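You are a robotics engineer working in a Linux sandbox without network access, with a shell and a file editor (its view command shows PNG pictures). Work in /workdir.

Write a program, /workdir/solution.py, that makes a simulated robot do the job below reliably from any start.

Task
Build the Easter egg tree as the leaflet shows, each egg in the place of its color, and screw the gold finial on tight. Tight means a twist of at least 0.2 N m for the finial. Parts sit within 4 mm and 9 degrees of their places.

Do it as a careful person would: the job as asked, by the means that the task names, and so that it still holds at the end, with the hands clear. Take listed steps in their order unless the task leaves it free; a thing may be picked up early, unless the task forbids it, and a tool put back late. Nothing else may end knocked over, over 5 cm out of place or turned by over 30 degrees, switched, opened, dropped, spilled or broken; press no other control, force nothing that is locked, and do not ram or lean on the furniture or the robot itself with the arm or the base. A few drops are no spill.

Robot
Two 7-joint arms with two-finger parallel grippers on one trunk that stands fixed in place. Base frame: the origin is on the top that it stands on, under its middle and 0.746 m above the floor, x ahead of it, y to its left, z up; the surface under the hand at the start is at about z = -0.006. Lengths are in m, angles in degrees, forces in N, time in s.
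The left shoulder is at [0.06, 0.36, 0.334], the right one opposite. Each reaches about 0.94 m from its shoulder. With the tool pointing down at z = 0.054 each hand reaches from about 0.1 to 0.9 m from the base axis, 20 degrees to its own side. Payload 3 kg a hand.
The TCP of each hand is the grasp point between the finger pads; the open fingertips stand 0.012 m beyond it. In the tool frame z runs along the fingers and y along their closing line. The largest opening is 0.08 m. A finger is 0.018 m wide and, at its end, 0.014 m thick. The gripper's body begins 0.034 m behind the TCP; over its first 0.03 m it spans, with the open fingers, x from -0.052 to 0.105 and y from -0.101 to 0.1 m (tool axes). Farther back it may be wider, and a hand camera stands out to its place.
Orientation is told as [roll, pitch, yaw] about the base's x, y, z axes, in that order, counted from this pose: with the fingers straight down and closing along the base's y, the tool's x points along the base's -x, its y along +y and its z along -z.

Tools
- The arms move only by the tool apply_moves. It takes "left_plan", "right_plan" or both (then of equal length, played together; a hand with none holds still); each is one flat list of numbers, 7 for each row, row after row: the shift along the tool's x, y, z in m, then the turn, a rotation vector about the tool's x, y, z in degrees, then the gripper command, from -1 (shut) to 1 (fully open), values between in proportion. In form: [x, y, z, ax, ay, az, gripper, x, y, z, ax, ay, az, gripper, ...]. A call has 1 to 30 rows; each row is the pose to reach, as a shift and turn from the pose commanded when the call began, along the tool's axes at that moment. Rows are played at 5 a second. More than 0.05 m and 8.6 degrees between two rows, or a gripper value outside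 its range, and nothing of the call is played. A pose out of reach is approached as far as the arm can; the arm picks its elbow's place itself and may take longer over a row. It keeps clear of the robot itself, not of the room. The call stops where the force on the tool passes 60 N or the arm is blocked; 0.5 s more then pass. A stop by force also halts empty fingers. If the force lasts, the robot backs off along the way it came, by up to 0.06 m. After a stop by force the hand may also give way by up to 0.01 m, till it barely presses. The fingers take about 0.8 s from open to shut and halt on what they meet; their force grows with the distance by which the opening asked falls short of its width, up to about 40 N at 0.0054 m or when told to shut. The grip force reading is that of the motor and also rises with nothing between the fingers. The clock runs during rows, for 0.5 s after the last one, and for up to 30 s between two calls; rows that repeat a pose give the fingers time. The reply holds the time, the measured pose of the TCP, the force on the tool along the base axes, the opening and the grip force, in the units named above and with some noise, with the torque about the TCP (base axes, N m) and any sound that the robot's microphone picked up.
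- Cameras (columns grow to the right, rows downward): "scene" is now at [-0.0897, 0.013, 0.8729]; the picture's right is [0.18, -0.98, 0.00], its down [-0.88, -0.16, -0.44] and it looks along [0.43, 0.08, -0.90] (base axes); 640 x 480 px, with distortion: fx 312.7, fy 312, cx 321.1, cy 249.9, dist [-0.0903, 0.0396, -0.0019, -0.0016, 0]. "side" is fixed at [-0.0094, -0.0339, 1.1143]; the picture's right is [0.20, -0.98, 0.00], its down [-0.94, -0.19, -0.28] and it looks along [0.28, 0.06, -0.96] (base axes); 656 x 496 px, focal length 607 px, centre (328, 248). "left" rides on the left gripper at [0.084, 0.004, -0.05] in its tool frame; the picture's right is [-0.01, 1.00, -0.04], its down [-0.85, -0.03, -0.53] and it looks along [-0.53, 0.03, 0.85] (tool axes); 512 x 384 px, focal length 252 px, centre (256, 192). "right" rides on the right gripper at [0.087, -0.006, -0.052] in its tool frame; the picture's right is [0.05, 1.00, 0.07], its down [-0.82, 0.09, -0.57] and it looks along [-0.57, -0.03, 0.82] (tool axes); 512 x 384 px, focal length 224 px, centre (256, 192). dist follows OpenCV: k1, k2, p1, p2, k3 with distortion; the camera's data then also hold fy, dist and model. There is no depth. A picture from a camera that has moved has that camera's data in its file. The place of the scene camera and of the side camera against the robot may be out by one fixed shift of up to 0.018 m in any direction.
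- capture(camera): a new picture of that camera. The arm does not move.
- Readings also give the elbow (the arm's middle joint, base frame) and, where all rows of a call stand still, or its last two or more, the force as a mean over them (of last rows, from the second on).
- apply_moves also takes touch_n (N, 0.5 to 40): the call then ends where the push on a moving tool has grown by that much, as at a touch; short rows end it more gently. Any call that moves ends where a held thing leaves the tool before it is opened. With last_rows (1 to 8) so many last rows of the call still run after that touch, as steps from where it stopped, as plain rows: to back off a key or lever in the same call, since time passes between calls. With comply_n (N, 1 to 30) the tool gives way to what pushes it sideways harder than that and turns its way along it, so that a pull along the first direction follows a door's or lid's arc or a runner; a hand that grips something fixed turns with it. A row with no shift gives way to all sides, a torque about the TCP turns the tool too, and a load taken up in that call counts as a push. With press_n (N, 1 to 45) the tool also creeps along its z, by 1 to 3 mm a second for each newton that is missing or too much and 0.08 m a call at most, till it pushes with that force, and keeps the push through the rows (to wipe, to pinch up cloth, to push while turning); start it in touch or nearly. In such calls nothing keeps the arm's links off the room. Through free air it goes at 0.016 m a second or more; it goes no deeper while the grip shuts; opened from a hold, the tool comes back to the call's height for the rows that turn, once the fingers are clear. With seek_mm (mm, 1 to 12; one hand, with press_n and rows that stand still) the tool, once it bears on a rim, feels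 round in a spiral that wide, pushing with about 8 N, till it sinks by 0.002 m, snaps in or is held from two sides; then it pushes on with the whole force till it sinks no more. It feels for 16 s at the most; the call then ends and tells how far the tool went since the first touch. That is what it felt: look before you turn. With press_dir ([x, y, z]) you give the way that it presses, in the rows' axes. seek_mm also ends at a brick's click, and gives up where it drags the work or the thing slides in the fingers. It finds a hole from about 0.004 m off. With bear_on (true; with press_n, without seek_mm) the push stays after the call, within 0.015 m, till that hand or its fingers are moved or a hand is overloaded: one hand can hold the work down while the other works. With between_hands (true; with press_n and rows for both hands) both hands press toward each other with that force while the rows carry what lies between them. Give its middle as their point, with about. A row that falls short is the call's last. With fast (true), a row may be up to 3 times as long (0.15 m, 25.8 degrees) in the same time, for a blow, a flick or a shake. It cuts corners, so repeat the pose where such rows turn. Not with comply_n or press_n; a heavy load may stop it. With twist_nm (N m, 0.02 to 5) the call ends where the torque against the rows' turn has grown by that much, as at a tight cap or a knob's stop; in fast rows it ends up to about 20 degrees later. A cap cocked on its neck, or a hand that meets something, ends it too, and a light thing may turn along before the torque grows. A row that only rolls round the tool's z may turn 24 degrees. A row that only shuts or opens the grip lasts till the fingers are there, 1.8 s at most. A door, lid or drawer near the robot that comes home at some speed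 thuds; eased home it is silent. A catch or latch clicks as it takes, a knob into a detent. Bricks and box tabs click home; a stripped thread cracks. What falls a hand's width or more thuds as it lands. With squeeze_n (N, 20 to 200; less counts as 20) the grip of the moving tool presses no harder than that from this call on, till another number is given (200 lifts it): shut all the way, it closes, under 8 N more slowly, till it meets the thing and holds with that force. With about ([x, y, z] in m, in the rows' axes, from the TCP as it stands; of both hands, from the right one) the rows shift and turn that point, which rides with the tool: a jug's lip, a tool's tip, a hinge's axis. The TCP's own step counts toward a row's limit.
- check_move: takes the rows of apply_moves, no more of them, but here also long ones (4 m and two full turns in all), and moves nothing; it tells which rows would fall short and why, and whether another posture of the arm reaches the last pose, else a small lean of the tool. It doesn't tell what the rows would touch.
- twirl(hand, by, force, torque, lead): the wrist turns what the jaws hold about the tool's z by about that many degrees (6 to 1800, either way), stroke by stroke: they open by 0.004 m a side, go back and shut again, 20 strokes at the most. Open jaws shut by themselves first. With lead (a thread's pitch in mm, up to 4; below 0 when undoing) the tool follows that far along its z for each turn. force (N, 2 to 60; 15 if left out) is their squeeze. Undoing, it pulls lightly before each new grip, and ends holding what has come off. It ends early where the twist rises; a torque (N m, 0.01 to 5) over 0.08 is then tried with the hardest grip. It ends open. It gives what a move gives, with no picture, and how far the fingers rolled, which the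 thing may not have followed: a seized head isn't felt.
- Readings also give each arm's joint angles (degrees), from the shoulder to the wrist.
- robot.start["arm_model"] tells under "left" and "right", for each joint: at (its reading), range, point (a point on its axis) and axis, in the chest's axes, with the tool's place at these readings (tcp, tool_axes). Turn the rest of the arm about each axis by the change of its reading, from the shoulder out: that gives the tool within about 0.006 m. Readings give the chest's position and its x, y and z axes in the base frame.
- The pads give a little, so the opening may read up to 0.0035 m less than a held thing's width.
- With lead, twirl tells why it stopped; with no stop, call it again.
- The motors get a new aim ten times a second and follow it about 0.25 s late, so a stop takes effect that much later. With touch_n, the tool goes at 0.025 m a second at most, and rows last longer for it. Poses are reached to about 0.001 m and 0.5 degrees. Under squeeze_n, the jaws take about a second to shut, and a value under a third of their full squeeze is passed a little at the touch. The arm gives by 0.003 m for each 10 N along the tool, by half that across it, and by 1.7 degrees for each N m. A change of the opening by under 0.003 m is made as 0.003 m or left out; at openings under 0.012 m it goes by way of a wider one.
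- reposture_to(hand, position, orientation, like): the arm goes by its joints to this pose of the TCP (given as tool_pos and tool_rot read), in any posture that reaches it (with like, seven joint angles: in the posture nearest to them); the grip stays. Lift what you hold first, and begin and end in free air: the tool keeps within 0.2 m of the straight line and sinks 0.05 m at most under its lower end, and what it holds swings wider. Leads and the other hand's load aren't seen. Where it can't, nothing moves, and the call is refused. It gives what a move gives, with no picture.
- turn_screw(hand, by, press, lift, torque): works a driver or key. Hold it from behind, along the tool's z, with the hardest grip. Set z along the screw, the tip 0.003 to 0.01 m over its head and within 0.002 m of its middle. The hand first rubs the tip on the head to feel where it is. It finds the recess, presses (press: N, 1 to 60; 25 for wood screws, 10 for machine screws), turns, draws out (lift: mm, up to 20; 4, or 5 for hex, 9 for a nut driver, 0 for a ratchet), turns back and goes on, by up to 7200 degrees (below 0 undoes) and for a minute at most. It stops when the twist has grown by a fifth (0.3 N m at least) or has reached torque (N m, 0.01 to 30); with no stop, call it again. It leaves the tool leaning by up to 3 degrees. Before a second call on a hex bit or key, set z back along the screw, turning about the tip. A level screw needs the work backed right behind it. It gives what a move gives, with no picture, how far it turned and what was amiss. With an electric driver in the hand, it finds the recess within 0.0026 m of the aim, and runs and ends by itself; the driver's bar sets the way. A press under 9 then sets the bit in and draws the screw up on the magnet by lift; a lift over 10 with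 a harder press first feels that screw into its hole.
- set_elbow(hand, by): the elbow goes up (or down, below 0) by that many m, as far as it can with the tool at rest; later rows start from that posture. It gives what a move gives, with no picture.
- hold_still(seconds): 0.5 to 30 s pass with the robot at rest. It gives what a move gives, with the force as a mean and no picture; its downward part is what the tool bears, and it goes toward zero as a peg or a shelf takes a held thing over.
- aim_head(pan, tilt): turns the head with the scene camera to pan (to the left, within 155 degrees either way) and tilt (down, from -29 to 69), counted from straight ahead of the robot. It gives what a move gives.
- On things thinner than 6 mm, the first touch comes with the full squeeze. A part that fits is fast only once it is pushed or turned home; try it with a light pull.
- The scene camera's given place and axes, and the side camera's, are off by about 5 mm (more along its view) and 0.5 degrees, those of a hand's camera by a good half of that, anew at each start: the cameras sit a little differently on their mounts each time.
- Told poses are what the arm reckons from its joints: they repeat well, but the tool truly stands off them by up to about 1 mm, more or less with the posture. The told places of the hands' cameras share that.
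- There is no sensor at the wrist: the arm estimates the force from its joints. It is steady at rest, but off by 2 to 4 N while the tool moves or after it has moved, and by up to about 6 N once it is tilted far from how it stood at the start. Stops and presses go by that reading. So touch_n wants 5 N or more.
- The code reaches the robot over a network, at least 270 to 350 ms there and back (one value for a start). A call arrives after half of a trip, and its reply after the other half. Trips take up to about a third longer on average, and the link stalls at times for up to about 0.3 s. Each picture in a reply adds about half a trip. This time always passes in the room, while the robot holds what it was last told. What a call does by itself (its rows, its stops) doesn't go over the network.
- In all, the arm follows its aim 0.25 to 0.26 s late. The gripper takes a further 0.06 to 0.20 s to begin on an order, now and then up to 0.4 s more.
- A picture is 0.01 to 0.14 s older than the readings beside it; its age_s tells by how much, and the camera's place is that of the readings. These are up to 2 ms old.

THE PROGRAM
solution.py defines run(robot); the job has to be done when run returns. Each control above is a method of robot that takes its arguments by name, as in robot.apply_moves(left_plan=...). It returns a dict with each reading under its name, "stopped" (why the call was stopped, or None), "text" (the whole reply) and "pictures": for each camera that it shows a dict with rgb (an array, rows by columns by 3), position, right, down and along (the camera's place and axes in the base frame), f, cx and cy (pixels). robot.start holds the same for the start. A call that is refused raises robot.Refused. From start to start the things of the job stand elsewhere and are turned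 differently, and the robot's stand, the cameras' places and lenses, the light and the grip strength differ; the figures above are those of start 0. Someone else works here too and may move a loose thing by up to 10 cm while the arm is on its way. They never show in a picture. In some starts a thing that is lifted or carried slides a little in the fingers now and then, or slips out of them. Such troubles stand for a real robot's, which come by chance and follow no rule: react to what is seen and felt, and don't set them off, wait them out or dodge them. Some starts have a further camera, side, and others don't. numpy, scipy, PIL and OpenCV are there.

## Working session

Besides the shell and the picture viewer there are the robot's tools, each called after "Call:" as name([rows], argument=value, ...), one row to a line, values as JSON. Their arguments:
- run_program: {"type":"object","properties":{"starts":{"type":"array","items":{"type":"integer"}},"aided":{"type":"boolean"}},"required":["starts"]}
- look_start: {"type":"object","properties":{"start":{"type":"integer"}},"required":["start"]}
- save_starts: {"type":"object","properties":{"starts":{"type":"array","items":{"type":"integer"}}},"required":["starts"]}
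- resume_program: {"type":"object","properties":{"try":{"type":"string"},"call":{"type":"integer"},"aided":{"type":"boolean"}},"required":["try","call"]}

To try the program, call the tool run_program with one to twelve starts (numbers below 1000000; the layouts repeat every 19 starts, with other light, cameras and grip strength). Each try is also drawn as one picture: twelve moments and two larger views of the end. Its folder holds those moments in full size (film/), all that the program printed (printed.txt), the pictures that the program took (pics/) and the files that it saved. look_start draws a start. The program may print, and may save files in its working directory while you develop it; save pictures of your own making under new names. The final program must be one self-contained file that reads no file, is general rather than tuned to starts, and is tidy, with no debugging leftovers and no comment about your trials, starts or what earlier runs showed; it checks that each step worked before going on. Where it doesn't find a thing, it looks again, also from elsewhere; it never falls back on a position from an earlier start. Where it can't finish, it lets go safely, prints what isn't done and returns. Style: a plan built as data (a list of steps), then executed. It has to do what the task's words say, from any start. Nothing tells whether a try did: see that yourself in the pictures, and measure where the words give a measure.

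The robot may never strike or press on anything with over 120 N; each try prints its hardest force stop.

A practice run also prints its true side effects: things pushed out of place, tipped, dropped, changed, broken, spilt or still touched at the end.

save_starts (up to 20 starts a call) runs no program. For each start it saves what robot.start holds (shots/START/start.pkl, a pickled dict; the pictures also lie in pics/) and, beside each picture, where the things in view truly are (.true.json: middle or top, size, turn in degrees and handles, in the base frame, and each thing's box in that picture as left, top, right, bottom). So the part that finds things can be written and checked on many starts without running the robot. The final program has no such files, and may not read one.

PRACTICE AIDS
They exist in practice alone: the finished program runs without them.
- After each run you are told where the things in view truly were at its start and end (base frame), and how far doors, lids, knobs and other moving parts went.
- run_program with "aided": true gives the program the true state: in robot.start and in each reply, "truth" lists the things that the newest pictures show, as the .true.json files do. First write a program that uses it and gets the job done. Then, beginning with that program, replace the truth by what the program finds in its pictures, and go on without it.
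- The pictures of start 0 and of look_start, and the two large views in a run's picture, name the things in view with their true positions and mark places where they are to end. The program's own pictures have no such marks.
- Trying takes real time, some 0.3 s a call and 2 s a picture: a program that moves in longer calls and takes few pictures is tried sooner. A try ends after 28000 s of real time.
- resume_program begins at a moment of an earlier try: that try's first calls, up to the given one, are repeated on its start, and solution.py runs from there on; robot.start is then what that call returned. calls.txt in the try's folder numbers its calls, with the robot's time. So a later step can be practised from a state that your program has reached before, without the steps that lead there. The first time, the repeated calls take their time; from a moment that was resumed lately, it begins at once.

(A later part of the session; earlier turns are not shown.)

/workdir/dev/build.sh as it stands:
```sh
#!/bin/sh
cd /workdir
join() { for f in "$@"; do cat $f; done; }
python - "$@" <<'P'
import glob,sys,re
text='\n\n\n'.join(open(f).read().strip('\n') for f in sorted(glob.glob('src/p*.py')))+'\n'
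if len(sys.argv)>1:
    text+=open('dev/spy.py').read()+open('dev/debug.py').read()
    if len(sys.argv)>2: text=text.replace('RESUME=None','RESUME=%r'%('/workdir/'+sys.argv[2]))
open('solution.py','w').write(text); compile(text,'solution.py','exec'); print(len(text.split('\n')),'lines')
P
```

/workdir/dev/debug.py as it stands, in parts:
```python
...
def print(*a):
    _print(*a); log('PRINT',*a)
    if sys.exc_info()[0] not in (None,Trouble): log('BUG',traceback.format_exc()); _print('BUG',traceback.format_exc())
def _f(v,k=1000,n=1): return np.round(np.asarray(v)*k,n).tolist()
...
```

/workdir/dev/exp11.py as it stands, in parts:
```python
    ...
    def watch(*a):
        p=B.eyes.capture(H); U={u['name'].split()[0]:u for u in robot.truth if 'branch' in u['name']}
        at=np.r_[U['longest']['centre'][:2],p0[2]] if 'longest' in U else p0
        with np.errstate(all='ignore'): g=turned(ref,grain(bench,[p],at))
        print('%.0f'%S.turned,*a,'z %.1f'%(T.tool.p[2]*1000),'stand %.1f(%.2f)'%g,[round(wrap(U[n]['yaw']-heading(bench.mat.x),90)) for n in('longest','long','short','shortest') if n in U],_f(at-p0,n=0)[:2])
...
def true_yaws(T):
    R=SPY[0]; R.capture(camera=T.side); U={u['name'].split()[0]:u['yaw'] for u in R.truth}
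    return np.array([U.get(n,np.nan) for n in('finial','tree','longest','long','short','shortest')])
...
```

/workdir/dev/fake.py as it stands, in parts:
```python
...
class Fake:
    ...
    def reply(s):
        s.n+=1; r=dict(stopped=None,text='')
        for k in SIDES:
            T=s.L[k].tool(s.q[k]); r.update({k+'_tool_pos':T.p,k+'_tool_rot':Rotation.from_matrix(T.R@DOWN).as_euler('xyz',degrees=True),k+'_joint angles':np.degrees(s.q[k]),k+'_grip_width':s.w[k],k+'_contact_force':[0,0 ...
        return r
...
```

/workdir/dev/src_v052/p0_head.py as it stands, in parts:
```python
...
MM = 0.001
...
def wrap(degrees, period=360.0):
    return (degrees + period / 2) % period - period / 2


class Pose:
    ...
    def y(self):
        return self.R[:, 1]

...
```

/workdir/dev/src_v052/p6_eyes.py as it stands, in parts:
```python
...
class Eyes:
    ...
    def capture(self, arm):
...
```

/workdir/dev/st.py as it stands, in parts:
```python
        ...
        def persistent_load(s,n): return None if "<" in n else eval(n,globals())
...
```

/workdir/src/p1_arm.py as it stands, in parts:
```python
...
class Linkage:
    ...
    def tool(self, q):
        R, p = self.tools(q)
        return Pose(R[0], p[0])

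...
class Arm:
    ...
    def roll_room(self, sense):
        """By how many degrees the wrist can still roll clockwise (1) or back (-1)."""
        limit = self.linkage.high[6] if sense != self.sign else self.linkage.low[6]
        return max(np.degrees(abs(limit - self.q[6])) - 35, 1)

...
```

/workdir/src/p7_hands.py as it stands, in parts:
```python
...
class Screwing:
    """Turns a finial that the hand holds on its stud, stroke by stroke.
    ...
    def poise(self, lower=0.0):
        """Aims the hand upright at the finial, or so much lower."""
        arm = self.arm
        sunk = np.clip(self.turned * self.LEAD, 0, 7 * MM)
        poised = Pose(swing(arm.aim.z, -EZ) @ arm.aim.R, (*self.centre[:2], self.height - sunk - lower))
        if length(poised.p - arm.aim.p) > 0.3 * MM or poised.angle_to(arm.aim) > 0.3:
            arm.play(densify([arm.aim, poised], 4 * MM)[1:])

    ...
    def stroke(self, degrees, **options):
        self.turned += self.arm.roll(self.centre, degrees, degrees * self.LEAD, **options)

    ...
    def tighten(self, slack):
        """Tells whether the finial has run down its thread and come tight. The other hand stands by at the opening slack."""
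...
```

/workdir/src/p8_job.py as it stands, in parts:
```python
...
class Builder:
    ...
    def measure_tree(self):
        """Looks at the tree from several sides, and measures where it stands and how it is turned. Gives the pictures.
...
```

```bash
cd /workdir && awk '/STEP screw/{f=1} /The finial takes/{f=0} f' runs/065_start18/log.txt | grep -v "^    fit\|to_take" | cut -c1-170 | tail -n 175
```

```text
425 792.9 apply l [0.1844, -0.0668, 0.0381] [-0.1, 0.0, -60.0] F [-1.9, -0.1, 0.1] 0.15 w 0.042  
426 794.4 apply l [0.1848, -0.0667, 0.0237] [0.0, 0.0, -60.0] F [-1.7, 0.0, 0.0] 0.19 w 0.042  
427 capture left #108
428 796.0 apply l [0.1845, -0.0667, 0.0231] [0.0, 0.0, -60.0] F [-1.3, -0.3, -0.1] 0.15 w 0.042  
429 797.1 apply l [0.1846, -0.0666, 0.0232] [0.0, 0.0, -60.0] F [-1.4, -0.4, -0.2] 0.12 w 0.042  
430 799.0 apply l [0.1847, -0.0666, 0.0232] [0.0, 0.0, -60.0] F [-1.4, -0.4, -0.1] 0.13 w 0.0283  
431 801.0 apply l [0.1846, -0.0662, 0.0925] [-0.1, 0.0, -60.0] F [-0.7, -0.1, -1.2] -0.02 w 0.0283  
432 802.9 repos l [0.26, -0.0382, 0.1695] [12.3, 2.2, -49.4] F [-1.0, -1.7, -1.1] 0.03 w 0.0283 [22, 2, 44, 143, -18, 43, 31] 
433 804.5 repos l [0.2562, -0.0228, 0.2901] [8.9, 0.9, -40.9] F [-0.5, -0.6, -1.4] 0.04 w 0.0283 [34, -17, 31, 141, 1, 58, 22] 
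434 806.5 repos l [0.3413, 0.0716, 0.2738] [0.3, 0.1, 14.8] F [-1.5, -0.7, -0.6] 0.06 w 0.0283 [35, -21, 10, 150, 5, 52, 57] 
435 capture left #109
    in hand True sup 0.78/0.80 d [-0.1, -0.1, 0.1] [0.3, 0.0, -0.0]  0.2s
436 808.5 apply l [0.3518, 0.0325, 0.2736] [0.0, 0.2, 15.0] F [-2.0, 0.0, -0.5] -0.02 w 0.0283  
437 capture left #110
    in hand True sup 0.81/0.81 d [0.0, -0.1, 0.0] [-0.0, 0.0, -0.0]  0.2s
  seat [346.3, 51.3, 217.1] goal [346.2, 51.1, 212.9]
438 811.2 apply l [0.3465, 0.0508, 0.2236] [0.4, 0.1, 14.9] F [-1.2, -1.4, -0.3] 0.18 w 0.0283  
439 812.3 apply l [0.3465, 0.0517, 0.2249] [0.4, 0.1, 14.9] F [-2.5, -1.5, -0.5] 0.1 w 0.0283  
440 813.4 apply l [0.3465, 0.0508, 0.2236] [-0.2, -0.3, 14.9] F [-1.8, -0.7, -0.8] 0.07 w 0.0283  
441 815.2 apply l [0.3472, 0.0512, 0.2174] [0.0, -0.1, 14.9] F [-0.7, -0.1, 4.1] 0.17 w 0.0283  
442 capture left #111
    in hand True sup 0.75/0.75 d [0.6, 0.0, -0.1] [-0.1, 0.1, 0.0]  0.2s
443 817.8 apply r [0.4366, -0.3203, 0.3346] [-0.2, 0.1, 6.1] F [-1.7, 0.0, -1.6] 0.1 w 0.042  
444 819.8 repos r [0.3895, -0.2404, 0.2479] [24.3, 23.3, -16.9] F [-2.1, -0.2, -0.3] -0.08 w 0.042 [9, -21, -3, 155, 35, 62, 7] 
445 821.9 repos r [0.3649, -0.1877, 0.1977] [28.1, 52.9, -47.4] F [-0.9, -0.8, -0.3] -0.02 w 0.042 [12, -12, -6, 162, 70, 63, 15] 
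446 824.0 repos r [0.3285, -0.1136, 0.096] [-0.7, 59.9, -96.5] F [-2.5, -1.4, 0.2] -0.22 w 0.042 [22, 6, 3, 164, 115, 55, 10] 
447 capture right #112
448 827.7 apply r [0.334, -0.067, 0.0694] [-0.5, 59.9, -96.8] F [-1.1, -1.0, 0.2] -0.12 w 0.042  
449 829.1 apply r [0.3337, -0.0673, 0.0548] [-0.6, 59.9, -96.8] F [-1.6, -0.4, -0.9] -0.03 w 0.042  
450 830.2 apply r [0.3345, -0.0672, 0.0558] [-0.5, 59.9, -96.8] F [-2.7, -1.3, -0.7] -0.19 w 0.042  
451 831.3 apply r [0.3343, -0.0672, 0.0544] [0.5, 60.0, -95.4] F [-2.7, -1.0, 0.2] -0.31 w 0.042  
452 833.2 apply r [0.3343, -0.0673, 0.0544] [0.5, 60.0, -95.5] F [-2.5, -1.1, 0.4] -0.28 w 0.0247  
453 834.5 apply r [0.3343, -0.0673, 0.0544] [0.5, 60.0, -95.5] F [-2.6, -1.1, 0.5] -0.3 w 0.0408  
454 837.8 apply l [0.3477, 0.0498, 0.2169] [-0.6, 0.0, 142.0] F [0.5, 3.0, 7.4] 0.13 w 0.0283  
455 838.9 apply l [0.3475, 0.0495, 0.2169] [-0.4, 0.2, 137.9] F [4.0, -0.2, 6.2] 0.09 w 0.0283  
456 839.9 apply l [0.347, 0.0485, 0.217] [-0.4, 0.2, 133.8] F [3.0, -0.5, 6.5] 0.04 w 0.0283  
457 841.0 apply l [0.3472, 0.0489, 0.2169] [-0.2, 0.3, 130.1] F [3.9, 0.6, 6.5] 0.12 w 0.0283  
458 842.1 apply l [0.3467, 0.0495, 0.2171] [-0.3, 0.6, 126.0] F [2.0, -1.3, 6.6] 0.06 w 0.0283  
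459 843.9 apply l [0.3478, 0.0493, 0.2169] [-0.1, 0.4, 126.0] F [-0.9, -0.9, 0.3] 0.06 w 0.0403  
460 845.0 apply l [0.3468, 0.0501, 0.2168] [-0.1, 0.4, 126.0] F [-0.4, -1.3, 0.0] 0.08 w 0.0403  
461 848.7 apply l [0.3467, 0.0502, 0.2165] [0.2, 0.0, 33.6] F [-1.5, -0.1, 0.0] 0.09 w 0.0403  
462 850.7 apply l [0.3462, 0.0509, 0.2168] [-0.1, -0.1, 33.4] F [0.2, -1.1, 0.5] 0.15 w 0.0281  
463 852.2 apply l [0.3477, 0.0488, 0.2162] [0.4, -0.1, 33.4] F [0.3, -0.6, 18.2] 0.11 w 0.0281  
464 855.7 apply l [0.3485, 0.0484, 0.2156] [0.4, 0.5, 142.5] F [3.9, -1.7, 16.5] 0.08 w 0.0281  
465 856.7 apply l [0.3482, 0.0484, 0.2156] [0.2, 0.5, 138.4] F [4.7, -1.7, 16.6] 0.06 w 0.0281  
466 857.9 apply l [0.3483, 0.0486, 0.2155] [0.2, 0.5, 134.6] F [4.7, -3.2, 17.0] 0.01 w 0.0281  
467 858.9 apply l [0.3486, 0.0486, 0.2154] [0.2, 0.4, 130.2] F [4.7, -2.2, 14.3] 0.08 w 0.0281  
468 860.0 apply l [0.3487, 0.0485, 0.2153] [0.1, 0.4, 126.5] F [5.0, -2.2, 16.5] 0.06 w 0.0281  
469 862.1 apply l [0.349, 0.0485, 0.2152] [0.2, 0.3, 126.5] F [-0.5, -0.4, -0.6] 0.07 w 0.0401  
470 863.4 apply l [0.3465, 0.0508, 0.2159] [-0.1, -0.1, 126.5] F [-1.9, 0.1, -0.3] -0.05 w 0.0401  
471 867.1 apply l [0.3463, 0.0505, 0.2161] [0.1, 0.1, 34.6] F [-1.1, -0.1, 0.6] 0.04 w 0.0401  
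472 868.4 apply l [0.3463, 0.0504, 0.2161] [-0.1, 0.1, 34.2] F [-0.4, -0.3, 0.7] 0.09 w 0.0278  
473 869.7 apply l [0.3474, 0.0488, 0.2157] [0.4, 0.0, 34.1] F [-0.8, -1.3, 17.5] 0.07 w 0.0278  
474 873.5 apply l [0.3492, 0.0488, 0.2152] [0.3, 0.2, 143.3] F [3.3, -2.5, 17.5] 0.15 w 0.0278  
475 874.6 apply l [0.3484, 0.0489, 0.2151] [0.0, 0.4, 139.3] F [3.5, -1.1, 17.7] 0.17 w 0.0278  
476 875.8 apply l [0.3485, 0.0487, 0.215] [-0.1, 0.4, 135.3] F [5.3, -2.5, 17.0] 0.21 w 0.0278  
477 876.9 apply l [0.3483, 0.0487, 0.215] [-0.1, 0.4, 131.4] F [4.1, -1.9, 15.4] 0.1 w 0.0278  
478 877.9 apply l [0.3491, 0.0485, 0.2148] [0.0, 0.3, 127.4] F [3.9, -2.0, 16.9] 0.17 w 0.0278  
479 880.1 apply l [0.3495, 0.0486, 0.2146] [0.0, 0.2, 127.4] F [-1.6, 0.2, 0.4] 0.06 w 0.0398  
480 881.4 apply l [0.3461, 0.0508, 0.2153] [0.0, 0.2, 127.4] F [-0.9, 1.2, -0.5] 0.02 w 0.0398  
481 885.3 apply l [0.3461, 0.0512, 0.2151] [-0.1, -0.1, 35.3] F [-1.1, 0.2, 0.8] 0.04 w 0.0398  
482 886.6 apply l [0.3463, 0.0508, 0.2153] [-0.2, -0.1, 35.1] F [-0.2, -0.8, 0.5] 0.03 w 0.0278  
483 887.9 apply l [0.3476, 0.0492, 0.2148] [0.2, -0.2, 35.1] F [-1.3, -0.3, 17.1] 0.14 w 0.0278  
484 891.3 apply l [0.3484, 0.0486, 0.2141] [0.1, 0.0, 143.4] F [3.6, -1.0, 17.2] 0.09 w 0.0278  
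485 892.4 apply l [0.3485, 0.0485, 0.214] [0.2, 0.1, 139.4] F [4.7, -1.3, 16.3] 0.06 w 0.0278  
486 893.5 apply l [0.3483, 0.0482, 0.214] [0.2, 0.1, 135.5] F [4.6, -1.5, 15.6] 0.05 w 0.0278  
487 894.6 apply l [0.3486, 0.0483, 0.2139] [0.3, 0.1, 131.5] F [3.3, -2.9, 15.1] 0.1 w 0.0278  
488 895.7 apply l [0.3485, 0.0484, 0.2138] [0.3, 0.2, 127.2] F [2.5, -2.2, 15.6] 0.04 w 0.0278  
489 897.4 apply l [0.3486, 0.0483, 0.2137] [0.3, 0.1, 127.2] F [-1.1, -0.2, -1.2] 0.07 w 0.0408  
490 898.7 apply l [0.3458, 0.0508, 0.2142] [0.0, -0.1, 127.3] F [-1.8, -1.4, -1.3] -0.02 w 0.0408  
491 902.4 apply l [0.3459, 0.051, 0.2142] [0.0, 0.0, 36.5] F [-1.0, 0.1, -1.4] 0.18 w 0.0408  
492 903.9 apply l [0.3459, 0.0506, 0.2144] [-0.1, 0.0, 36.1] F [0.2, -1.7, -0.7] 0.24 w 0.0278  
493 905.3 apply l [0.3473, 0.0484, 0.2139] [0.4, -0.1, 36.1] F [-0.8, -1.5, 17.7] 0.14 w 0.0278  
494 908.8 apply l [0.3487, 0.0486, 0.2128] [0.3, -0.1, 144.7] F [1.5, -3.1, 15.7] 0.13 w 0.0278  
495 909.9 apply l [0.3488, 0.0483, 0.2127] [0.3, 0.0, 140.9] F [1.3, -1.6, 15.6] 0.12 w 0.0278  
496 911.0 apply l [0.3487, 0.0483, 0.2127] [0.3, 0.1, 136.5] F [2.8, -2.6, 16.1] 0.09 w 0.0278  
497 912.1 apply l [0.3487, 0.0481, 0.2127] [0.3, 0.1, 132.8] F [2.7, -2.3, 13.1] 0.07 w 0.0278  
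498 913.2 apply l [0.3486, 0.0482, 0.2127] [0.2, 0.1, 128.7] F [1.1, -3.7, 13.3] 0.08 w 0.0278  
499 915.0 apply l [0.3486, 0.0482, 0.2126] [0.2, 0.1, 128.8] F [-1.0, -0.4, -0.7] 0.08 w 0.0398  
500 916.6 apply l [0.3459, 0.0509, 0.2127] [0.2, 0.1, 128.8] F [-0.5, 0.2, -1.6] 0.02 w 0.0398  
501 920.3 apply l [0.3461, 0.0511, 0.2129] [0.2, -0.1, 37.5] F [-1.3, -0.3, -0.8] 0.12 w 0.0398  
502 921.9 apply l [0.3461, 0.0508, 0.213] [0.2, -0.2, 37.1] F [-0.1, -1.4, -0.4] 0.13 w 0.0278  
503 923.4 apply l [0.3473, 0.049, 0.2128] [0.6, -0.2, 37.2] F [-1.0, -1.4, 15.3] 0.12 w 0.0278  
504 926.9 apply l [0.3477, 0.0493, 0.2117] [0.4, 0.0, 145.1] F [1.2, -3.3, 17.7] 0.11 w 0.0278  
505 927.9 apply l [0.3478, 0.0492, 0.2117] [0.4, 0.1, 141.0] F [0.9, -3.1, 14.2] 0.13 w 0.0278  
506 929.0 apply l [0.3478, 0.0491, 0.2117] [0.3, 0.0, 137.2] F [2.2, -2.4, 13.4] 0.19 w 0.0278  
507 930.1 apply l [0.3477, 0.0491, 0.2116] [0.3, 0.1, 133.2] F [4.1, -2.2, 13.1] 0.15 w 0.0278  
508 931.2 apply l [0.3475, 0.0492, 0.2116] [0.3, 0.1, 128.9] F [2.0, -3.0, 13.2] 0.18 w 0.0278  
509 932.9 apply l [0.3476, 0.0491, 0.2115] [0.3, 0.1, 129.0] F [-0.1, -0.2, -0.7] 0.19 w 0.0398  
510 934.4 apply l [0.3459, 0.0506, 0.2124] [0.3, 0.1, 129.0] F [-1.2, -0.5, 0.0] 0.0 w 0.0398  
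511 938.1 apply l [0.3461, 0.0508, 0.2132] [0.0, 0.0, 38.3] F [-0.9, -0.9, -1.0] 0.0 w 0.0398  
512 939.4 apply l [0.3461, 0.0507, 0.213] [-0.1, 0.0, 37.9] F [-0.3, -1.0, -1.2] 0.07 w 0.0281  
513 940.9 apply l [0.3472, 0.0493, 0.2124] [0.2, -0.1, 38.0] F [-2.4, 0.7, 18.8] 0.13 w 0.0281  
514 944.7 apply l [0.3477, 0.0493, 0.2119] [0.2, -0.1, 146.3] F [-0.4, -1.0, 1.2] 0.22 w 0.0278  ['stopped in row 13 (left hand): the torque grew by the amount asked; the
515 945.8 apply l [0.3477, 0.0492, 0.2118] [0.2, -0.2, 142.9] F [-0.2, -1.4, -0.3] 0.45 w 0.0278  
516 946.9 apply l [0.3477, 0.0492, 0.2118] [0.2, -0.1, 138.9] F [-0.3, 0.7, 1.0] 0.44 w 0.0278  
517 948.0 apply l [0.3477, 0.0492, 0.2118] [0.2, -0.1, 134.5] F [-1.5, -0.7, 0.2] 0.28 w 0.0278  
518 949.1 apply l [0.3477, 0.0492, 0.2118] [0.2, -0.2, 130.8] F [-0.8, -0.5, -1.2] 0.28 w 0.0278  
519 950.5 apply l [0.3477, 0.0492, 0.2117] [0.2, -0.2, 130.2] F [-0.2, -0.1, -1.0] 0.19 w 0.0398  
520 951.5 apply l [0.3464, 0.0503, 0.2111] [0.2, -0.2, 130.2] F [-0.7, -0.4, -0.3] 0.22 w 0.0398  
521 955.2 apply l [0.3463, 0.0508, 0.2107] [0.1, 0.1, 38.3] F [-1.0, -0.6, 0.0] 0.07 w 0.0398  
522 956.5 apply l [0.3465, 0.0505, 0.2108] [0.1, 0.0, 38.3] F [-0.5, -1.4, -0.3] 0.13 w 0.0281  
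523 957.8 apply l [0.3471, 0.0496, 0.2106] [0.3, 0.0, 38.3] F [-3.4, 1.5, 17.8] 0.15 w 0.0281  
524 958.9 apply l [0.3465, 0.0499, 0.2109] [0.5, -0.1, 37.2] F [-4.2, 0.9, 2.2] 0.02 w 0.0281  ['stopped in row 2 (left hand): the torque grew by the amount asked; the co
525 960.0 apply l [0.3475, 0.0506, 0.2109] [0.5, -0.4, 33.4] F [-1.5, 2.9, 4.0] 0.11 w 0.0281  
526 961.1 apply l [0.3476, 0.0496, 0.2107] [0.0, -0.3, 29.3] F [2.6, -2.2, -0.4] 0.18 w 0.0281  
527 962.2 apply l [0.3477, 0.0491, 0.2107] [0.0, -0.1, 25.4] F [1.9, -1.8, -1.0] 0.32 w 0.0281  
528 963.2 apply l [0.3476, 0.0493, 0.2107] [0.0, -0.1, 21.4] F [0.1, -1.7, -0.3] 0.27 w 0.0281  
529 964.5 apply l [0.3474, 0.0496, 0.2104] [0.1, -0.1, 21.3] F [-1.0, -0.3, 0.5] 0.13 w 0.0401  
530 965.8 apply l [0.3474, 0.0495, 0.2104] [0.1, -0.1, 21.4] F [-0.8, -0.3, 0.2] 0.14 w 0.0401  
531 966.9 apply l [0.3462, 0.0507, 0.2111] [-0.4, 0.0, 21.4] F [-0.9, -0.5, -0.2] 0.08 w 0.0401  
532 968.4 apply l [0.3453, 0.0504, 0.2113] [-0.4, 0.0, 21.4] F [0.5, -1.7, 1.1] 0.13 w 0.0281  
533 969.8 apply l [0.3464, 0.0485, 0.211] [0.0, 0.0, 21.5] F [-2.2, -4.3, 15.9] 0.18 w 0.0281  
534 971.1 apply l [0.3458, 0.0492, 0.2109] [-0.1, -0.1, 4.4] F [-2.0, -0.9, 1.3] 0.04 w 0.0281  ['stopped in row 3 (left hand): the torque grew by the amount asked; the c
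535 972.3 apply l [0.3469, 0.0492, 0.2111] [0.2, -0.3, 0.2] F [-0.9, 2.4, 2.1] 0.07 w 0.0281  
536 973.4 apply l [0.3456, 0.0485, 0.2109] [-0.2, -0.3, -3.5] F [-1.0, -1.4, 3.4] 0.14 w 0.0281  
537 974.6 apply l [0.3455, 0.0488, 0.2109] [-0.2, -0.3, -7.1] F [-0.5, -1.5, -1.5] 0.35 w 0.0281  
538 975.7 apply l [0.3458, 0.0488, 0.2109] [-0.2, -0.2, -11.2] F [0.1, -0.6, -1.6] 0.42 w 0.0281  
539 977.6 apply l [0.3457, 0.0488, 0.2108] [-0.2, -0.3, -11.8] F [-0.7, 0.0, -1.9] 0.13 w 0.0401  
540 978.7 apply l [0.3468, 0.0504, 0.2107] [-0.2, -0.3, -11.8] F [-1.6, -0.1, -1.9] 0.09 w 0.0401  
541 980.2 apply l [0.3467, 0.0499, 0.2108] [0.3, -0.2, -11.8] F [-1.9, -1.4, -0.7] 0.09 w 0.0281  
542 981.8 apply l [0.3471, 0.0486, 0.2108] [0.5, -0.1, -11.7] F [-6.3, 0.5, 19.4] 0.07 w 0.0281  
543 982.8 apply l [0.3468, 0.0486, 0.2105] [0.5, -0.3, -15.1] F [-4.7, -1.2, 17.6] 0.37 w 0.0281  
544 983.9 apply l [0.3467, 0.0486, 0.2104] [0.4, -0.4, -18.9] F [-4.3, 1.7, 16.4] 0.44 w 0.0281  
545 985.0 apply l [0.3472, 0.049, 0.2105] [0.3, -0.3, -23.1] F [-7.0, 3.7, 16.7] 0.36 w 0.0281  
546 986.1 apply l [0.347, 0.049, 0.2104] [0.3, -0.4, -26.9] F [-5.0, 0.7, 16.2] 0.44 w 0.0281  
547 987.9 apply l [0.347, 0.0489, 0.2103] [0.3, -0.4, -26.8] F [-0.6, 0.4, -0.9] 0.09 w 0.0401  
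548 989.5 apply l [0.3463, 0.05, 0.211] [0.1, 0.0, -27.8] F [-0.5, 0.1, -2.0] 0.07 w 0.0401  
549 991.3 apply r [0.3339, -0.0677, 0.0541] [0.4, 60.0, -95.5] F [-3.1, -0.7, -0.1] -0.54 w 0.025  
550 992.8 apply l [0.3462, 0.0493, 0.2111] [0.0, 0.0, -27.8] F [-1.8, -3.9, -1.7] 0.06 w 0.0283  
551 994.3 apply l [0.3462, 0.0491, 0.2111] [0.1, -0.1, -27.7] F [-8.3, 1.8, 17.5] 0.14 w 0.0281  
552 995.4 apply l [0.3464, 0.0494, 0.211] [0.0, -0.3, -30.8] F [-7.6, 3.0, 18.8] 0.38 w 0.0281  
553 996.5 apply l [0.3466, 0.0496, 0.2109] [0.0, -0.5, -34.9] F [-7.3, 1.5, 19.2] 0.44 w 0.0283  
554 997.6 apply l [0.3468, 0.0496, 0.2109] [0.0, -0.5, -38.8] F [-5.2, 2.9, 19.3] 0.45 w 0.0283  
555 998.7 apply l [0.3471, 0.0495, 0.2109] [0.0, -0.4, -42.8] F [-4.4, 4.8, 19.6] 0.43 w 0.0283  
556 1000.9 apply l [0.3466, 0.0501, 0.2107] [0.0, -0.6, -42.7] F [-1.2, -0.4, -0.2] 0.03 w 0.0403  
557 1002.4 apply l [0.3464, 0.0502, 0.2113] [0.0, 0.1, -43.7] F [0.8, 0.1, -1.3] 0.06 w 0.0403  
558 1003.9 apply l [0.3466, 0.0504, 0.211] [0.0, 0.1, -43.7] F [1.5, 1.0, -1.1] 0.08 w 0.0283  
559 1005.4 apply l [0.347, 0.0496, 0.211] [0.0, 0.1, -43.7] F [-4.3, 5.8, 19.3] 0.13 w 0.0283  
560 1006.5 apply l [0.3472, 0.0497, 0.2109] [0.0, -0.2, -46.7] F [-3.7, 7.1, 18.7] 0.59 w 0.0283  
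561 1007.5 apply l [0.3477, 0.0499, 0.2112] [0.0, -0.4, -50.6] F [-2.6, 6.1, 18.7] 0.52 w 0.0283  
562 1008.7 apply l [0.3482, 0.0499, 0.2113] [0.0, -0.4, -54.6] F [-2.4, 6.3, 18.1] 0.52 w 0.0283  
563 1009.8 apply l [0.3483, 0.0499, 0.2111] [0.1, -0.5, -58.6] F [-0.5, 6.9, 17.4] 0.48 w 0.0283  
564 1012.1 apply l [0.3481, 0.0506, 0.2109] [0.0, -0.7, -58.4] F [-0.4, 0.6, -0.5] 0.08 w 0.0403  
565 1013.6 apply l [0.3465, 0.0501, 0.2111] [-0.1, 0.0, -59.4] F [-2.1, 0.3, 0.1] 0.14 w 0.0403  
566 1015.2 apply l [0.3469, 0.0504, 0.2111] [-0.1, 0.0, -59.8] F [-0.8, 1.2, 0.6] 0.26 w 0.0283  
567 1016.7 apply l [0.3477, 0.0507, 0.2107] [-0.3, -0.1, -59.9] F [-2.6, 7.1, 19.3] 0.24 w 0.0283  
568 1017.8 apply l [0.3483, 0.0505, 0.2107] [-0.2, -0.3, -62.5] F [-1.1, 6.6, 19.3] 0.66 w 0.0283  
569 1018.8 apply l [0.3484, 0.0505, 0.2107] [-0.1, -0.3, -66.5] F [-0.3, 6.3, 18.5] 0.58 w 0.0283  
570 1019.9 apply l [0.3492, 0.0505, 0.2108] [-0.1, -0.4, -70.7] F [-0.6, 7.3, 19.5] 0.53 w 0.0283  
571 1021.0 apply l [0.3491, 0.0503, 0.2108] [0.0, -0.4, -74.3] F [-0.1, 6.8, 18.6] 0.63 w 0.0283  
572 1023.1 apply l [0.3496, 0.0509, 0.2106] [-0.1, -0.5, -74.2] F [-0.7, -0.4, -1.1] 0.12 w 0.0403  
573 1024.6 apply l [0.3465, 0.0502, 0.2109] [0.0, 0.0, -75.7] F [-1.0, 0.5, -1.0] 0.02 w 0.0403  
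574 1026.1 apply l [0.3471, 0.0505, 0.2111] [0.1, 0.0, -75.6] F [1.3, 0.9, -0.2] 0.15 w 0.0283  
575 1027.6 apply l [0.3485, 0.0502, 0.2109] [-0.2, -0.1, -75.7] F [-0.5, 7.6, 19.0] 0.07 w 0.0283  
576 1028.7 apply l [0.3488, 0.0501, 0.2109] [-0.1, -0.2, -78.6] F [1.3, 6.8, 18.0] 0.65 w 0.0283  
577 1029.9 apply l [0.3489, 0.05, 0.2109] [0.0, -0.3, -82.5] F [2.3, 5.9, 18.2] 0.73 w 0.0283  
578 1030.9 apply l [0.3491, 0.0501, 0.2107] [0.0, -0.3, -86.3] F [2.8, 5.3, 17.4] 0.75 w 0.0283  
579 1032.0 apply l [0.3493, 0.05, 0.2107] [0.1, -0.3, -90.3] F [3.6, 5.5, 18.1] 0.7 w 0.0283  
580 1033.7 apply l [0.3497, 0.05, 0.2106] [0.0, -0.3, -90.4] F [-0.4, 0.3, -0.1] 0.17 w 0.0403  
581 1035.2 apply l [0.3468, 0.0499, 0.2113] [0.0, 0.0, -91.8] F [-1.1, -0.8, -0.5] 0.0 w 0.0403  
582 1036.8 apply l [0.3477, 0.0496, 0.2117] [0.1, -0.1, -91.7] F [1.3, -1.2, 1.8] -0.07 w 0.0283  
583 1038.3 apply l [0.3489, 0.0492, 0.2114] [-0.1, -0.1, -91.8] F [3.4, 1.7, 17.6] 0.07 w 0.0283  
584 1039.4 apply l [0.3491, 0.049, 0.2113] [-0.1, -0.3, -94.4] F [2.7, 2.0, 17.8] 0.72 w 0.0283  
585 1040.5 apply l [0.3496, 0.0485, 0.2111] [-0.1, -0.2, -98.4] F [3.6, 1.5, 17.5] 0.75 w 0.0283  
586 1041.6 apply l [0.3499, 0.0485, 0.2111] [-0.1, -0.2, -102.3] F [5.8, 1.9, 16.7] 0.84 w 0.0283  
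587 1043.7 apply l [0.3502, 0.0491, 0.2106] [-0.1, -0.3, -102.2] F [0.4, 0.1, -0.3] 0.14 w 0.0403  
588 1045.3 apply l [0.3459, 0.0498, 0.2112] [-0.2, 0.2, -103.4] F [-0.4, 0.8, -0.6] 0.1 w 0.0403  
589 1046.5 apply l [0.3474, 0.0493, 0.212] [0.0, 0.1, -103.8] F [1.8, -1.5, 0.6] -0.01 w 0.0283  
590 1048.0 apply l [0.3489, 0.0486, 0.2116] [-0.4, 0.0, -103.9] F [2.3, 0.1, 15.0] -0.01 w 0.0283  
591 1049.1 apply l [0.3493, 0.0487, 0.2114] [-0.1, -0.3, -106.1] F [3.0, -0.5, 16.4] 0.71 w 0.0281  
592 1050.3 apply l [0.3501, 0.049, 0.2111] [-0.1, -0.4, -110.4] F [4.6, 0.0, 15.1] 0.66 w 0.0281  
593 1051.3 apply l [0.3498, 0.0485, 0.2112] [0.1, -0.3, -114.1] F [6.2, 0.2, 15.0] 0.82 w 0.0281  
594 1053.1 apply l [0.35, 0.0486, 0.2111] [0.0, -0.2, -114.1] F [0.2, 1.0, -0.8] 0.09 w 0.0401  
595 1054.6 apply l [0.3465, 0.0503, 0.2107] [0.0, -0.2, -115.6] F [-0.9, 0.2, -1.1] 0.04 w 0.0401  
```

```bash
cd /workdir && cat dev/exp11.py dev/x.sh; for r in runs/065*; do grep -h "STEP screw" $r/log.txt; done; grep -n "^45[0-4] \|^44[0-3] " runs/065_start18/calls.txt | cut -c1-150
```

```text
def polar(bench,at):
    mm=bench.kit.mm; r=np.arange(24,69,0.7); c=circle(720)
    return at+(r[:,None,None]*c+np.interp(r,(16.8,70.9),(34,23.4))[:,None,None]*EZ)*mm
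def grain(bench,P,at):
    pts=polar(bench,at); tot=np.zeros(pts.shape[:2]); W=tot.copy()
    for p in P:
        uv=p.project(pts); rgb=p.sample(uv); d=length(pts-p.pose.p); steep=(p.pose.p[2]-pts[...,2])/d
        ok=p.sees(uv)&(rgb[...,2]<0.55*rgb[...,0])&(rgb[...,1]<0.72*rgb[...,0])&(steep>0.45)&(d<0.4)&(rgb[...,0]>25)
        ok=cv2.erode(cv2.medianBlur(ok.astype(np.uint8),5),np.ones((7,11),np.uint8)).astype(np.float32)
        if ok.sum()<500: continue
        g=np.log(rgb[...,0]+rgb[...,1]+5); blur=lambda x,s:cv2.GaussianBlur(x,(0,0),s*1.6,sigmaY=s)
        h=np.clip(g-blur(g*ok,3)/(blur(ok,3)+1e-6),-0.06,0.06); w=ok*(steep*0.25/d)**2
        tot+=h*w; W+=w
    return tot/(W+0.5)
def turned(a,b):
    c=np.array([(np.roll(a,k,1)*b).sum() for k in range(-180,181)])/np.sqrt((a*a).sum()*(b*b).sum()); k=np.argmax(c[1:-1])+1
    return (k-180+0.5*(c[k+1]-c[k-1])/(2*c[k]-c[k+1]-c[k-1]))/2,c[k]

def run(robot):
    global B,watch
    robot=SPY[0]=Spy(robot); d='/workdir/runs/%s/'%SRC; B=load_state(d+'state_%d.pkl'%STATE); bench=B.bench; P=[]
    class Rb: pass
    for s in pickle.load(open(d+'shots.pkl','rb'))['shots'][1:46]:
        rb=B.eyes.robot=Rb(); rb.capture=lambda camera:{'pictures':{camera:s['data']}}; a=B.arms[SIDES.index(s['cam'])]; a.width=s['width']; P.append(B.eyes.capture(a))
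    ref=grain(bench,P,bench.stand.pose.p); del P
    for o in [B,B.eyes,*B.arms]: o.robot=robot
    patch_state(B)
    r=robot.hold_still(seconds=0.5)
    for a in B.arms: a.read(r); a.aim=a.tool; a.grip=0; a.parked=False
    H,T=sorted(B.arms,key=lambda a:a.tool.p[2]); br=[t for t in bench.having('built') if t.kind=='branch']
    yaws=lambda:np.array([wrap(heading(t.pose.x)-heading(bench.mat.x),90) for t in br])
    before=yaws(); p0=bench.stand.pose.p
    st=[s for s in B.plan if s.action is Builder.screw_on][0]; f=st.parts[0]; f.pose,f.state=B.place(st),'built'
    S=Screwing(T,T.tool.p)
    def watch(*a):
        p=B.eyes.capture(H); U={u['name'].split()[0]:u for u in robot.truth if 'branch' in u['name']}
        at=np.r_[U['longest']['centre'][:2],p0[2]] if 'longest' in U else p0
        with np.errstate(all='ignore'): g=turned(ref,grain(bench,[p],at))
        print('%.0f'%S.turned,*a,'z %.1f'%(T.tool.p[2]*1000),'stand %.1f(%.2f)'%g,[round(wrap(U[n]['yaw']-heading(bench.mat.x),90)) for n in('longest','long','short','shortest') if n in U],_f(at-p0,n=0)[:2])
    experiment(S,T,H)
    T.open_to(0.042); T.move(T.aim.shifted(0.06*EZ))
    if H.grip==0: free(H)
    T.staying=True; H.park(); T.staying=False
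    P=B.measure_tree()+B.eyes.round_tree(T,0.03,0.26,55,(45,-45,100))
    a,c=turned(ref,grain(bench,P,bench.stand.pose.p))
    after=yaws(); T.park()
    print('turned',round(S.turned),'stand %.1f (%.2f)'%(a,c),'branches moved',np.round(after-before,1),'rel',np.round(after-before-a,1),_f(bench.stand.pose.p-p0))
def free(H):
    H.open_to(0.042); H.move(H.aim.shifted(0.002*EZ+0.055*unit(-H.aim.z*(1,1,0.02))))
def spin(S,T,degrees,rate,**k):
    start,before=T.aim,T.q[6]; shares=np.linspace(0,1,int(np.ceil(degrees/rate))+1)[1:]
    stop=T.play([start]*2+[start.turned_about(S.centre,turn(start.z,k*degrees)).shifted(k*degrees*S.LEAD*start.z) for k in shares],**k)
    got=-T.sign*np.degrees(T.q[6]-before); S.turned+=got; T.aim=T.tool; return got
def pressed(S,T,H,press=15,hold=False,rate=20,twist=0.4):
    if not hold: free(H)
    watch()
    for k in range(14):
        got=spin(S,T,T.roll_room(1),rate,press_n=press,bear_on=True,twist_nm=twist); stop=T.reply['stopped']; F=T.reply[T.side+'_contact_force']; tw=S.release(); T.aim=T.tool
        watch('got %.0f'%got,'S' if stop else '','tw %.2f'%tw,F)
        if tw>0.45 or S.turned>7*360: break
        if tw>0.15: rate,twist=6,0.7
        S.grip_again(1,120)
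def pulled(S,T,H,press=15,hard=25,hold=False,step=10,most=0.8):
    if not hold: free(H)
    for k in range(9):
        got=spin(S,T,T.roll_room(1),20,press_n=press,twist_nm=0.4); stop=T.reply['stopped']; F=T.reply[T.side+'_contact_force']; z=T.tool.p[2]; tw=S.release(); T.aim=T.tool
        S.grip_again(1,170)
        if stop: break
    watch('got %.0f'%got,F,z)
    for k in range(2):
        idle=T.twist(); spin(S,T,0.01,20,press_n=hard,bear_on=True); print('idle %.2f pressed %.2f'%(idle,T.twist()))
        for j in range(14):
            got=spin(S,T,step,5,press_n=hard,bear_on=True); watch('tw %.2f'%(T.twist()-idle),T.reply[T.side+'_contact_force'],T.reply['stopped'] or '')
            if T.twist()-idle>most: break
        print('release %.2f'%S.release()); T.aim=T.tool; watch()
        S.grip_again(1,170)

def real(S,T,H):
    old=S.release; out=[]
    def rel():
        F=T.reply[T.side+'_contact_force']; z=T.tool.p[2]; t=old(); out.append('%.0f:%.2f/%.0fN/%.0f'%(S.turned,t,F[2],z*1000)); return t
    S.release=rel; print(S.tighten()); print(*out)
def true_yaws(T):
    R=SPY[0]; R.capture(camera=T.side); U={u['name'].split()[0]:u['yaw'] for u in R.truth}
    return np.array([U.get(n,np.nan) for n in('finial','tree','longest','long','short','shortest')])
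def seen(S,T,H):
    R=SPY[0]; R.aim_head(pan=150,tilt=-20); R.capture(camera='scene'); R.capture(camera=H.side); y0=true_yaws(T); print(y0,len(R.truth))
    old=S.release; last=[y0[0],0]
    def rel():
        F=T.reply[T.side+'_contact_force']; t=old(); y=true_yaws(T); d=S.turned-last[1]
        print('%.0f: %.2f %.0fN lost %.0f'%(S.turned,t,F[2],wrap(d+y[0]-last[0])),*['%.0f'%v for v in wrap(y-y0)[1:]]); last[:]=y[0],S.turned; return t
    S.release=rel; print(S.tighten()); R.aim_head(pan=0,tilt=62)
def fine(S,T,H):
    R=SPY[0]; R.aim_head(pan=150,tilt=-20); R.capture(camera='scene'); R.capture(camera=H.side); y0=true_yaws(T)
    def beads(): return np.array([u['yaw'] for u in sorted((u for u in R.truth if 'bead' in u['name']),key=lambda u:u['centre'][2])])
    def show(tag):
        y=true_yaws(T); U={u['name'].split()[0]:u for u in R.truth}
        print(tag,*['%.0f'%v for v in wrap(y-y0)],beads(),_f(U['longest']['centre'],n=0),_f(U['shortest']['centre'],n=0),[U[n]['tilt'] for n in('tree','longest','long')],H.reply[H.side+'_contact_force'])
    S.stroke(T.roll_room(1)); S.pull(); show('first'); S.poise(); show('poise'); T.roll(S.centre,-T.roll_room(-1)); show('back'); T.shut(200); show('shut'); S.poise(S.GIVE); show('push')
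    for k in range(5): S.stroke(50); show('roll')
    S.release(); show('open'); raise SystemExit
def fence(S,T,H,w=0.008):
    H.open_to(H.width+w); seen(S,T,H); free(H)
def curve(S,T,H,upto=2150,grip=True):
    R=SPY[0]; R.aim_head(pan=150,tilt=-20); R.capture(camera='scene'); R.capture(camera=H.side); y0=true_yaws(T); H.open_to(H.width+0.008)
    def show(): y=wrap(true_yaws(T)-y0); print('at %.0f lost %.0f'%(S.turned,wrap(S.turned+y[0])),y[1:])
    while S.turned<upto-1:
        S.stroke(min(T.roll_room(1),upto-S.turned)); S.release(); S.grip_again(1,260); S.poise(S.GIVE)
    show()
    if grip: H.shut(30)
    for part in range(3):
        out=[]
        for k in range(16):
            S.stroke(8); out.append('%.2f'%T.twist()+('!' if 'crack' in T.reply['text'] else ''))
        print(*out,'| %.2f'%S.release()); show(); S.grip_again(1,260); S.poise(S.GIVE)
    out=[]
    for k in range(3): S.stroke(-3); out.append('%.2f'%T.twist())
    print('back',*out); S.release(); show(); R.aim_head(pan=0,tilt=62); free(H)
#!/bin/sh
# usage: x.sh SRC STATE 'experiment expression'
dev/build.sh debug >/dev/null; cat dev/exp11.py >> solution.py; printf "SRC='%s'; STATE=%s\nexperiment=%s\n" "$1" "$2" "$3" >> solution.py
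==== STEP screw the finial on tight call 394
==== STEP screw the finial on tight call 356
==== STEP screw the finial on tight call 385
==== STEP screw the finial on tight call 343
440:440 813.4 s apply_moves
441:441 815.2 s apply_moves
442:442 815.6 s capture
443:443 817.8 s apply_moves
450:450 830.2 s apply_moves
451:451 831.3 s apply_moves
452:452 833.2 s apply_moves
453:453 834.5 s apply_moves
454:454 837.8 s apply_moves
```

```bash
cd /workdir && cat > dev/e_tmp.py <<'E'
from dev.ed import sub
sub('''lambda builder, _: builder.measure_tree())''','''Builder.look_over)''')
sub('''    def thread_bead(self, step):''','''    def look_over(self, _):
        self.measure_tree()

    def thread_bead(self, step):''')
sub('''def persistent_load(s,n): return eval(n,globals())''','''def persistent_load(s,n): return None if "<" in n else eval(n,globals())''')
E
python -m dev.e_tmp && cat >> dev/exp11.py <<'E'
def seen(S,T,H):
    R=SPY[0]; R.aim_head(pan=150,tilt=-20); R.capture(camera='scene'); R.capture(camera=H.side); y0=true_yaws(T); print(y0,len(R.truth))
    def at(n): return np.array([u['centre'][:2] for u in R.truth if u['name'].startswith(n)][0])
    p0=at('tree'); old=S.release; last=[y0[0],0]
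    def rel():
        F=T.reply[T.side+'_contact_force']; d0=T.tool.p[:2]-p0; t=old(); y=true_yaws(T); d=S.turned-last[1]
        print('%.0f: %.2f %.0fN'%(S.turned,t,F[2]),*['%.0f'%v for v in wrap(y-y0)[1:]],'|',*['%.0f'%v for v in np.r_[at('tree')-p0,d0]*1000]); last[:]=y[0],S.turned; return t
    S.release=rel; print(S.tighten(0.042)); R.aim_head(pan=0,tilt=62); raise SystemExit
E
dev/x.sh 065_start18 385 seen
```

```text
(no output)
```

Call:
resume_program(try="065_start18", call=452, aided=true)

```text
start 18: the program crashed; ended at 840 s after 5 calls; force stops 0; side effects: et branch0 is still touched; et finial is still touched; picture: runs/066_start18/film.png
truly, at the start (base frame, m): longest branch middle [0.338, 0.284, 0.023], turned 84.0 degrees; spacer bead middle [0.147, 0.208, 0.008], turned -166.0 degrees; pink peg egg middle [0.187, -0.144, 0.023], turned 29.0 degrees; blue peg egg middle [0.276, -0.364, 0.015], turned 37.0 degrees; long branch middle [0.46, 0.277, 0.023], turned 78.0 degrees; spacer bead middle [0.441, -0.045, 0.015], turned -135.0 degrees; yellow peg egg middle [0.421, -0.246, 0.023], turned -121.0 degrees; green peg egg middle [0.271, -0.082, 0.023], turned -117.0 degrees; short branch middle [0.254, 0.289, 0.019], turned 57.0 degrees; spacer bead middle [0.142, 0.08, 0.008], turned 145.0 degrees; blue peg egg middle [0.273, -0.221, 0.023], turned 115.0 degrees; pink peg egg middle [0.365, -0.161, 0.023], turned 107.0 degrees; shortest branch middle [0.381, 0.285, 0.023], turned -99.0 degrees; spacer bead middle [0.125, 0.019, 0.008], turned -80.0 degrees; green peg egg middle [0.268, -0.286, 0.023], turned -95.0 degrees; yellow peg egg middle [0.45, -0.385, 0.009], turned -157.0 degrees
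truly, at the end (base frame, m): longest branch middle [0.347, 0.051, 0.057], turned 84.0 degrees; spacer bead middle [0.347, 0.05, 0.141], turned -130.0 degrees; pink peg egg middle [0.187, -0.144, 0.023], turned 29.0 degrees; blue peg egg middle [0.335, -0.419, 0.015], turned 36.0 degrees; long branch middle [0.347, 0.051, 0.092], turned -6.0 degrees; spacer bead middle [0.347, 0.05, 0.07], turned -40.0 degrees; yellow peg egg middle [0.421, -0.246, 0.023], turned -121.0 degrees; green peg egg middle [0.271, -0.082, 0.023], turned -117.0 degrees; short branch middle [0.346, 0.05, 0.128], turned 84.0 degrees; spacer bead middle [0.346, 0.05, 0.177], turned 145.0 degrees; blue peg egg middle [0.273, -0.221, 0.023], turned 115.0 degrees; pink peg egg middle [0.365, -0.161, 0.023], turned 107.0 degrees; shortest branch middle [0.346, 0.051, 0.164], turned -6.0 degrees; spacer bead middle [0.347, 0.05, 0.106], turned -55.0 degrees; green peg egg middle [0.268, -0.286, 0.023], turned -95.0 degrees; yellow peg egg middle [0.45, -0.385, 0.009], turned -157.0 degrees
[nan nan 84. -6. 84. -6.] 16
Traceback (most recent call last):
  File "solution.py", line 2640, in run
    experiment(S,T,H)
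    ~~~~~~~~~~^^^^^^^
  File "solution.py", line 2722, in seen
    p0=at('tree'); old=S.release; last=[y0[0],0]
  File "solution.py", line 2721, in at
    def at(n): return np.array([u['centre'][:2] for u in R.truth if u['name'].startswith(n)][0])
                               ~~~~~~~~~~~~~~~~~~~~~~~~~~~~~~~~~~~~~~~~~~~~~~~~~~~~~~~~~~~~~^^^
IndexError: list index out of range
```

```bash
cd /workdir && cat >> dev/exp11.py <<'E'
def watched(S,T,H):
    old=S.release; p0=np.array(S.centre); watch()
    def rel():
        F=T.reply[T.side+'_contact_force']; d0=T.tool.p[:2]-p0[:2]; t=old(); watch('%.2f %.0fN'%(t,F[2]),_f(d0)); return t
    S.release=rel; print(S.tighten(0.042))
E
dev/x.sh 065_start18 385 watched
```

```text
(no output)
```

Call:
resume_program(try="065_start18", call=452, aided=true)

```text
start 18: the program ran to its end; ended at 1125 s after 194 calls; force stops 0; side effects: none; picture: runs/067_start18/film.png
truly, at the start (base frame, m): longest branch middle [0.338, 0.284, 0.023], turned 84.0 degrees; spacer bead middle [0.147, 0.208, 0.008], turned -166.0 degrees; pink peg egg middle [0.187, -0.144, 0.023], turned 29.0 degrees; blue peg egg middle [0.276, -0.364, 0.015], turned 37.0 degrees; long branch middle [0.46, 0.277, 0.023], turned 78.0 degrees; spacer bead middle [0.441, -0.045, 0.015], turned -135.0 degrees; yellow peg egg middle [0.421, -0.246, 0.023], turned -121.0 degrees; green peg egg middle [0.271, -0.082, 0.023], turned -117.0 degrees; short branch middle [0.254, 0.289, 0.019], turned 57.0 degrees; spacer bead middle [0.142, 0.08, 0.008], turned 145.0 degrees; blue peg egg middle [0.273, -0.221, 0.023], turned 115.0 degrees; pink peg egg middle [0.365, -0.161, 0.023], turned 107.0 degrees; shortest branch middle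 [0.381, 0.285, 0.023], turned -99.0 degrees; spacer bead middle [0.125, 0.019, 0.008], turned -80.0 degrees; green peg egg middle [0.268, -0.286, 0.023], turned -95.0 degrees; yellow peg egg middle [0.45, -0.385, 0.009], turned -157.0 degrees
truly, at the end (base frame, m): longest branch middle [0.351, 0.048, 0.057], turned 82.0 degrees; spacer bead middle [0.351, 0.048, 0.141], turned -134.0 degrees; pink peg egg middle [0.187, -0.144, 0.023], turned 29.0 degrees; blue peg egg middle [0.335, -0.419, 0.015], turned 36.0 degrees; long branch middle [0.351, 0.048, 0.093], turned -8.0 degrees; spacer bead middle [0.351, 0.048, 0.07], turned -42.0 degrees; yellow peg egg middle [0.421, -0.247, 0.023], turned -121.0 degrees; green peg egg middle [0.272, -0.082, 0.023], turned -117.0 degrees; short branch middle [0.351, 0.048, 0.128], turned 80.0 degrees; spacer bead middle [0.351, 0.048, 0.177], turned 141.0 degrees; blue peg egg middle [0.273, -0.221, 0.023], turned 115.0 degrees; pink peg egg middle [0.365, -0.161, 0.023], turned 107.0 degrees; shortest branch middle [0.351, 0.048, 0.164], turned -11.0 degrees; spacer bead middle [0.351, 0.048, 0.106], turned -58.0 degrees; green peg egg middle [0.268, -0.286, 0.023], turned -95.0 degrees; yellow peg egg middle [0.45, -0.385, 0.009], turned -157.0 degrees
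0 z 217.2 stand -0.6(0.13) [0, 0, 0, 0] [0.0, 0.0]
249 0.01 6N [-0.9, 0.5] z 214.2 stand -0.6(0.13) [0, 0, 0, 0] [0.0, 0.0]
516 0.01 19N [0.4, -1.1] z 215.2 stand -0.2(0.12) [0, 0, 0, 0] [0.0, 0.0]
783 -0.01 18N [0.8, -1.2] z 214.6 stand 0.1(0.08) [0, 0, 0, 0] [0.0, 0.0]
1051 -0.06 19N [0.6, -0.7] z 213.8 stand -0.3(0.11) [0, 0, 0, 0] [1.0, 0.0]
1319 0.06 21N [0.5, -0.8] z 212.5 stand -0.3(0.13) [0, 0, -1, 0] [1.0, 0.0]
1587 0.03 19N [0.6, -0.7] z 211.8 stand -0.6(0.11) [0, 0, -1, 0] [1.0, 0.0]
1838 0.04 1N [-0.1, -0.5] z 210.3 stand -4.1(0.13) [-4, -5, -5, -5] [1.0, -1.0]
1856 0.20 -0N [1.2, -1.1] z 210.4 stand -4.4(0.13) [-5, -5, -6, -6] [3.0, -2.0]
1872 0.17 14N [2.9, -1.7] z 210.3 stand -5.1(0.13) [-5, -5, -6, -6] [3.0, -2.0]
1888 0.22 18N [1.4, -2.4] z 210.7 stand -2.5(0.13) [-2, -2, -3, -3] [4.0, -3.0]
1904 0.27 19N [0.3, -0.7] z 210.3 stand -2.0(0.15) [-2, -2, -3, -3] [4.0, -3.0]
1920 0.31 19N [0.9, -0.4] z 210.6 stand -2.0(0.14) [-2, -2, -3, -4] [4.0, -3.0]
1936 0.42 18N [1.4, 0.7] z 210.2 stand -2.2(0.12) [-2, -2, -4, -4] [4.0, -3.0]
1952 0.42 19N [2.5, 0.5] z 210.3 stand -2.9(0.17) [-2, -3, -4, -4] [5.0, -3.0]
1968 0.64 19N [2.5, -0.3] z 210.0 stand -1.8(0.14) [-2, -3, -4, -4] [4.0, -3.0]
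1976 0.63 14N [3.0, -1.0] z 210.2 stand -2.0(0.14) [-2, -3, -4, -5] [4.0, -3.0]
1988 0.66 17N [3.2, -1.0] z 209.9 stand -1.9(0.16) [-2, -2, -4, -5] [4.0, -3.0]
The finial takes 0.64 N m after 5.5 turns.
True
turned 1988 stand -2.1 (0.26) branches moved [-2.3 -2.5 -3.8 -4.8] rel [-0.2 -0.4 -1.7 -2.7] [4.2, -3.4, 1.2]
```

```bash
cd /workdir && cat > dev/e_tmp.py <<'E'
from dev.ed import sub
sub('''                self.stroke(self.arm.roll_room(1), twist_nm=self.TIGHT)
''','''                self.stroke(self.arm.roll_room(1), twist_nm=self.TIGHT)
                self.poise(self.GIVE)  # a stop ends the push
''')
sub('''    GIVE = 8 * MM  # of the arm, under a push of about 20 N
''','''    GIVE = 8 * MM  # of the arm, under a push of about 20 N
    DRAG = 0.6  # degrees by which tightening turns each branch against the one below it
''')
sub('''yaw, top = drawn - 90, Kit''','''yaw, top = drawn - 90 + tier * Screwing.DRAG, Kit''')
E
python -m dev.e_tmp; dev/x.sh 065_start18 385 watched
```

```text
(no output)
```

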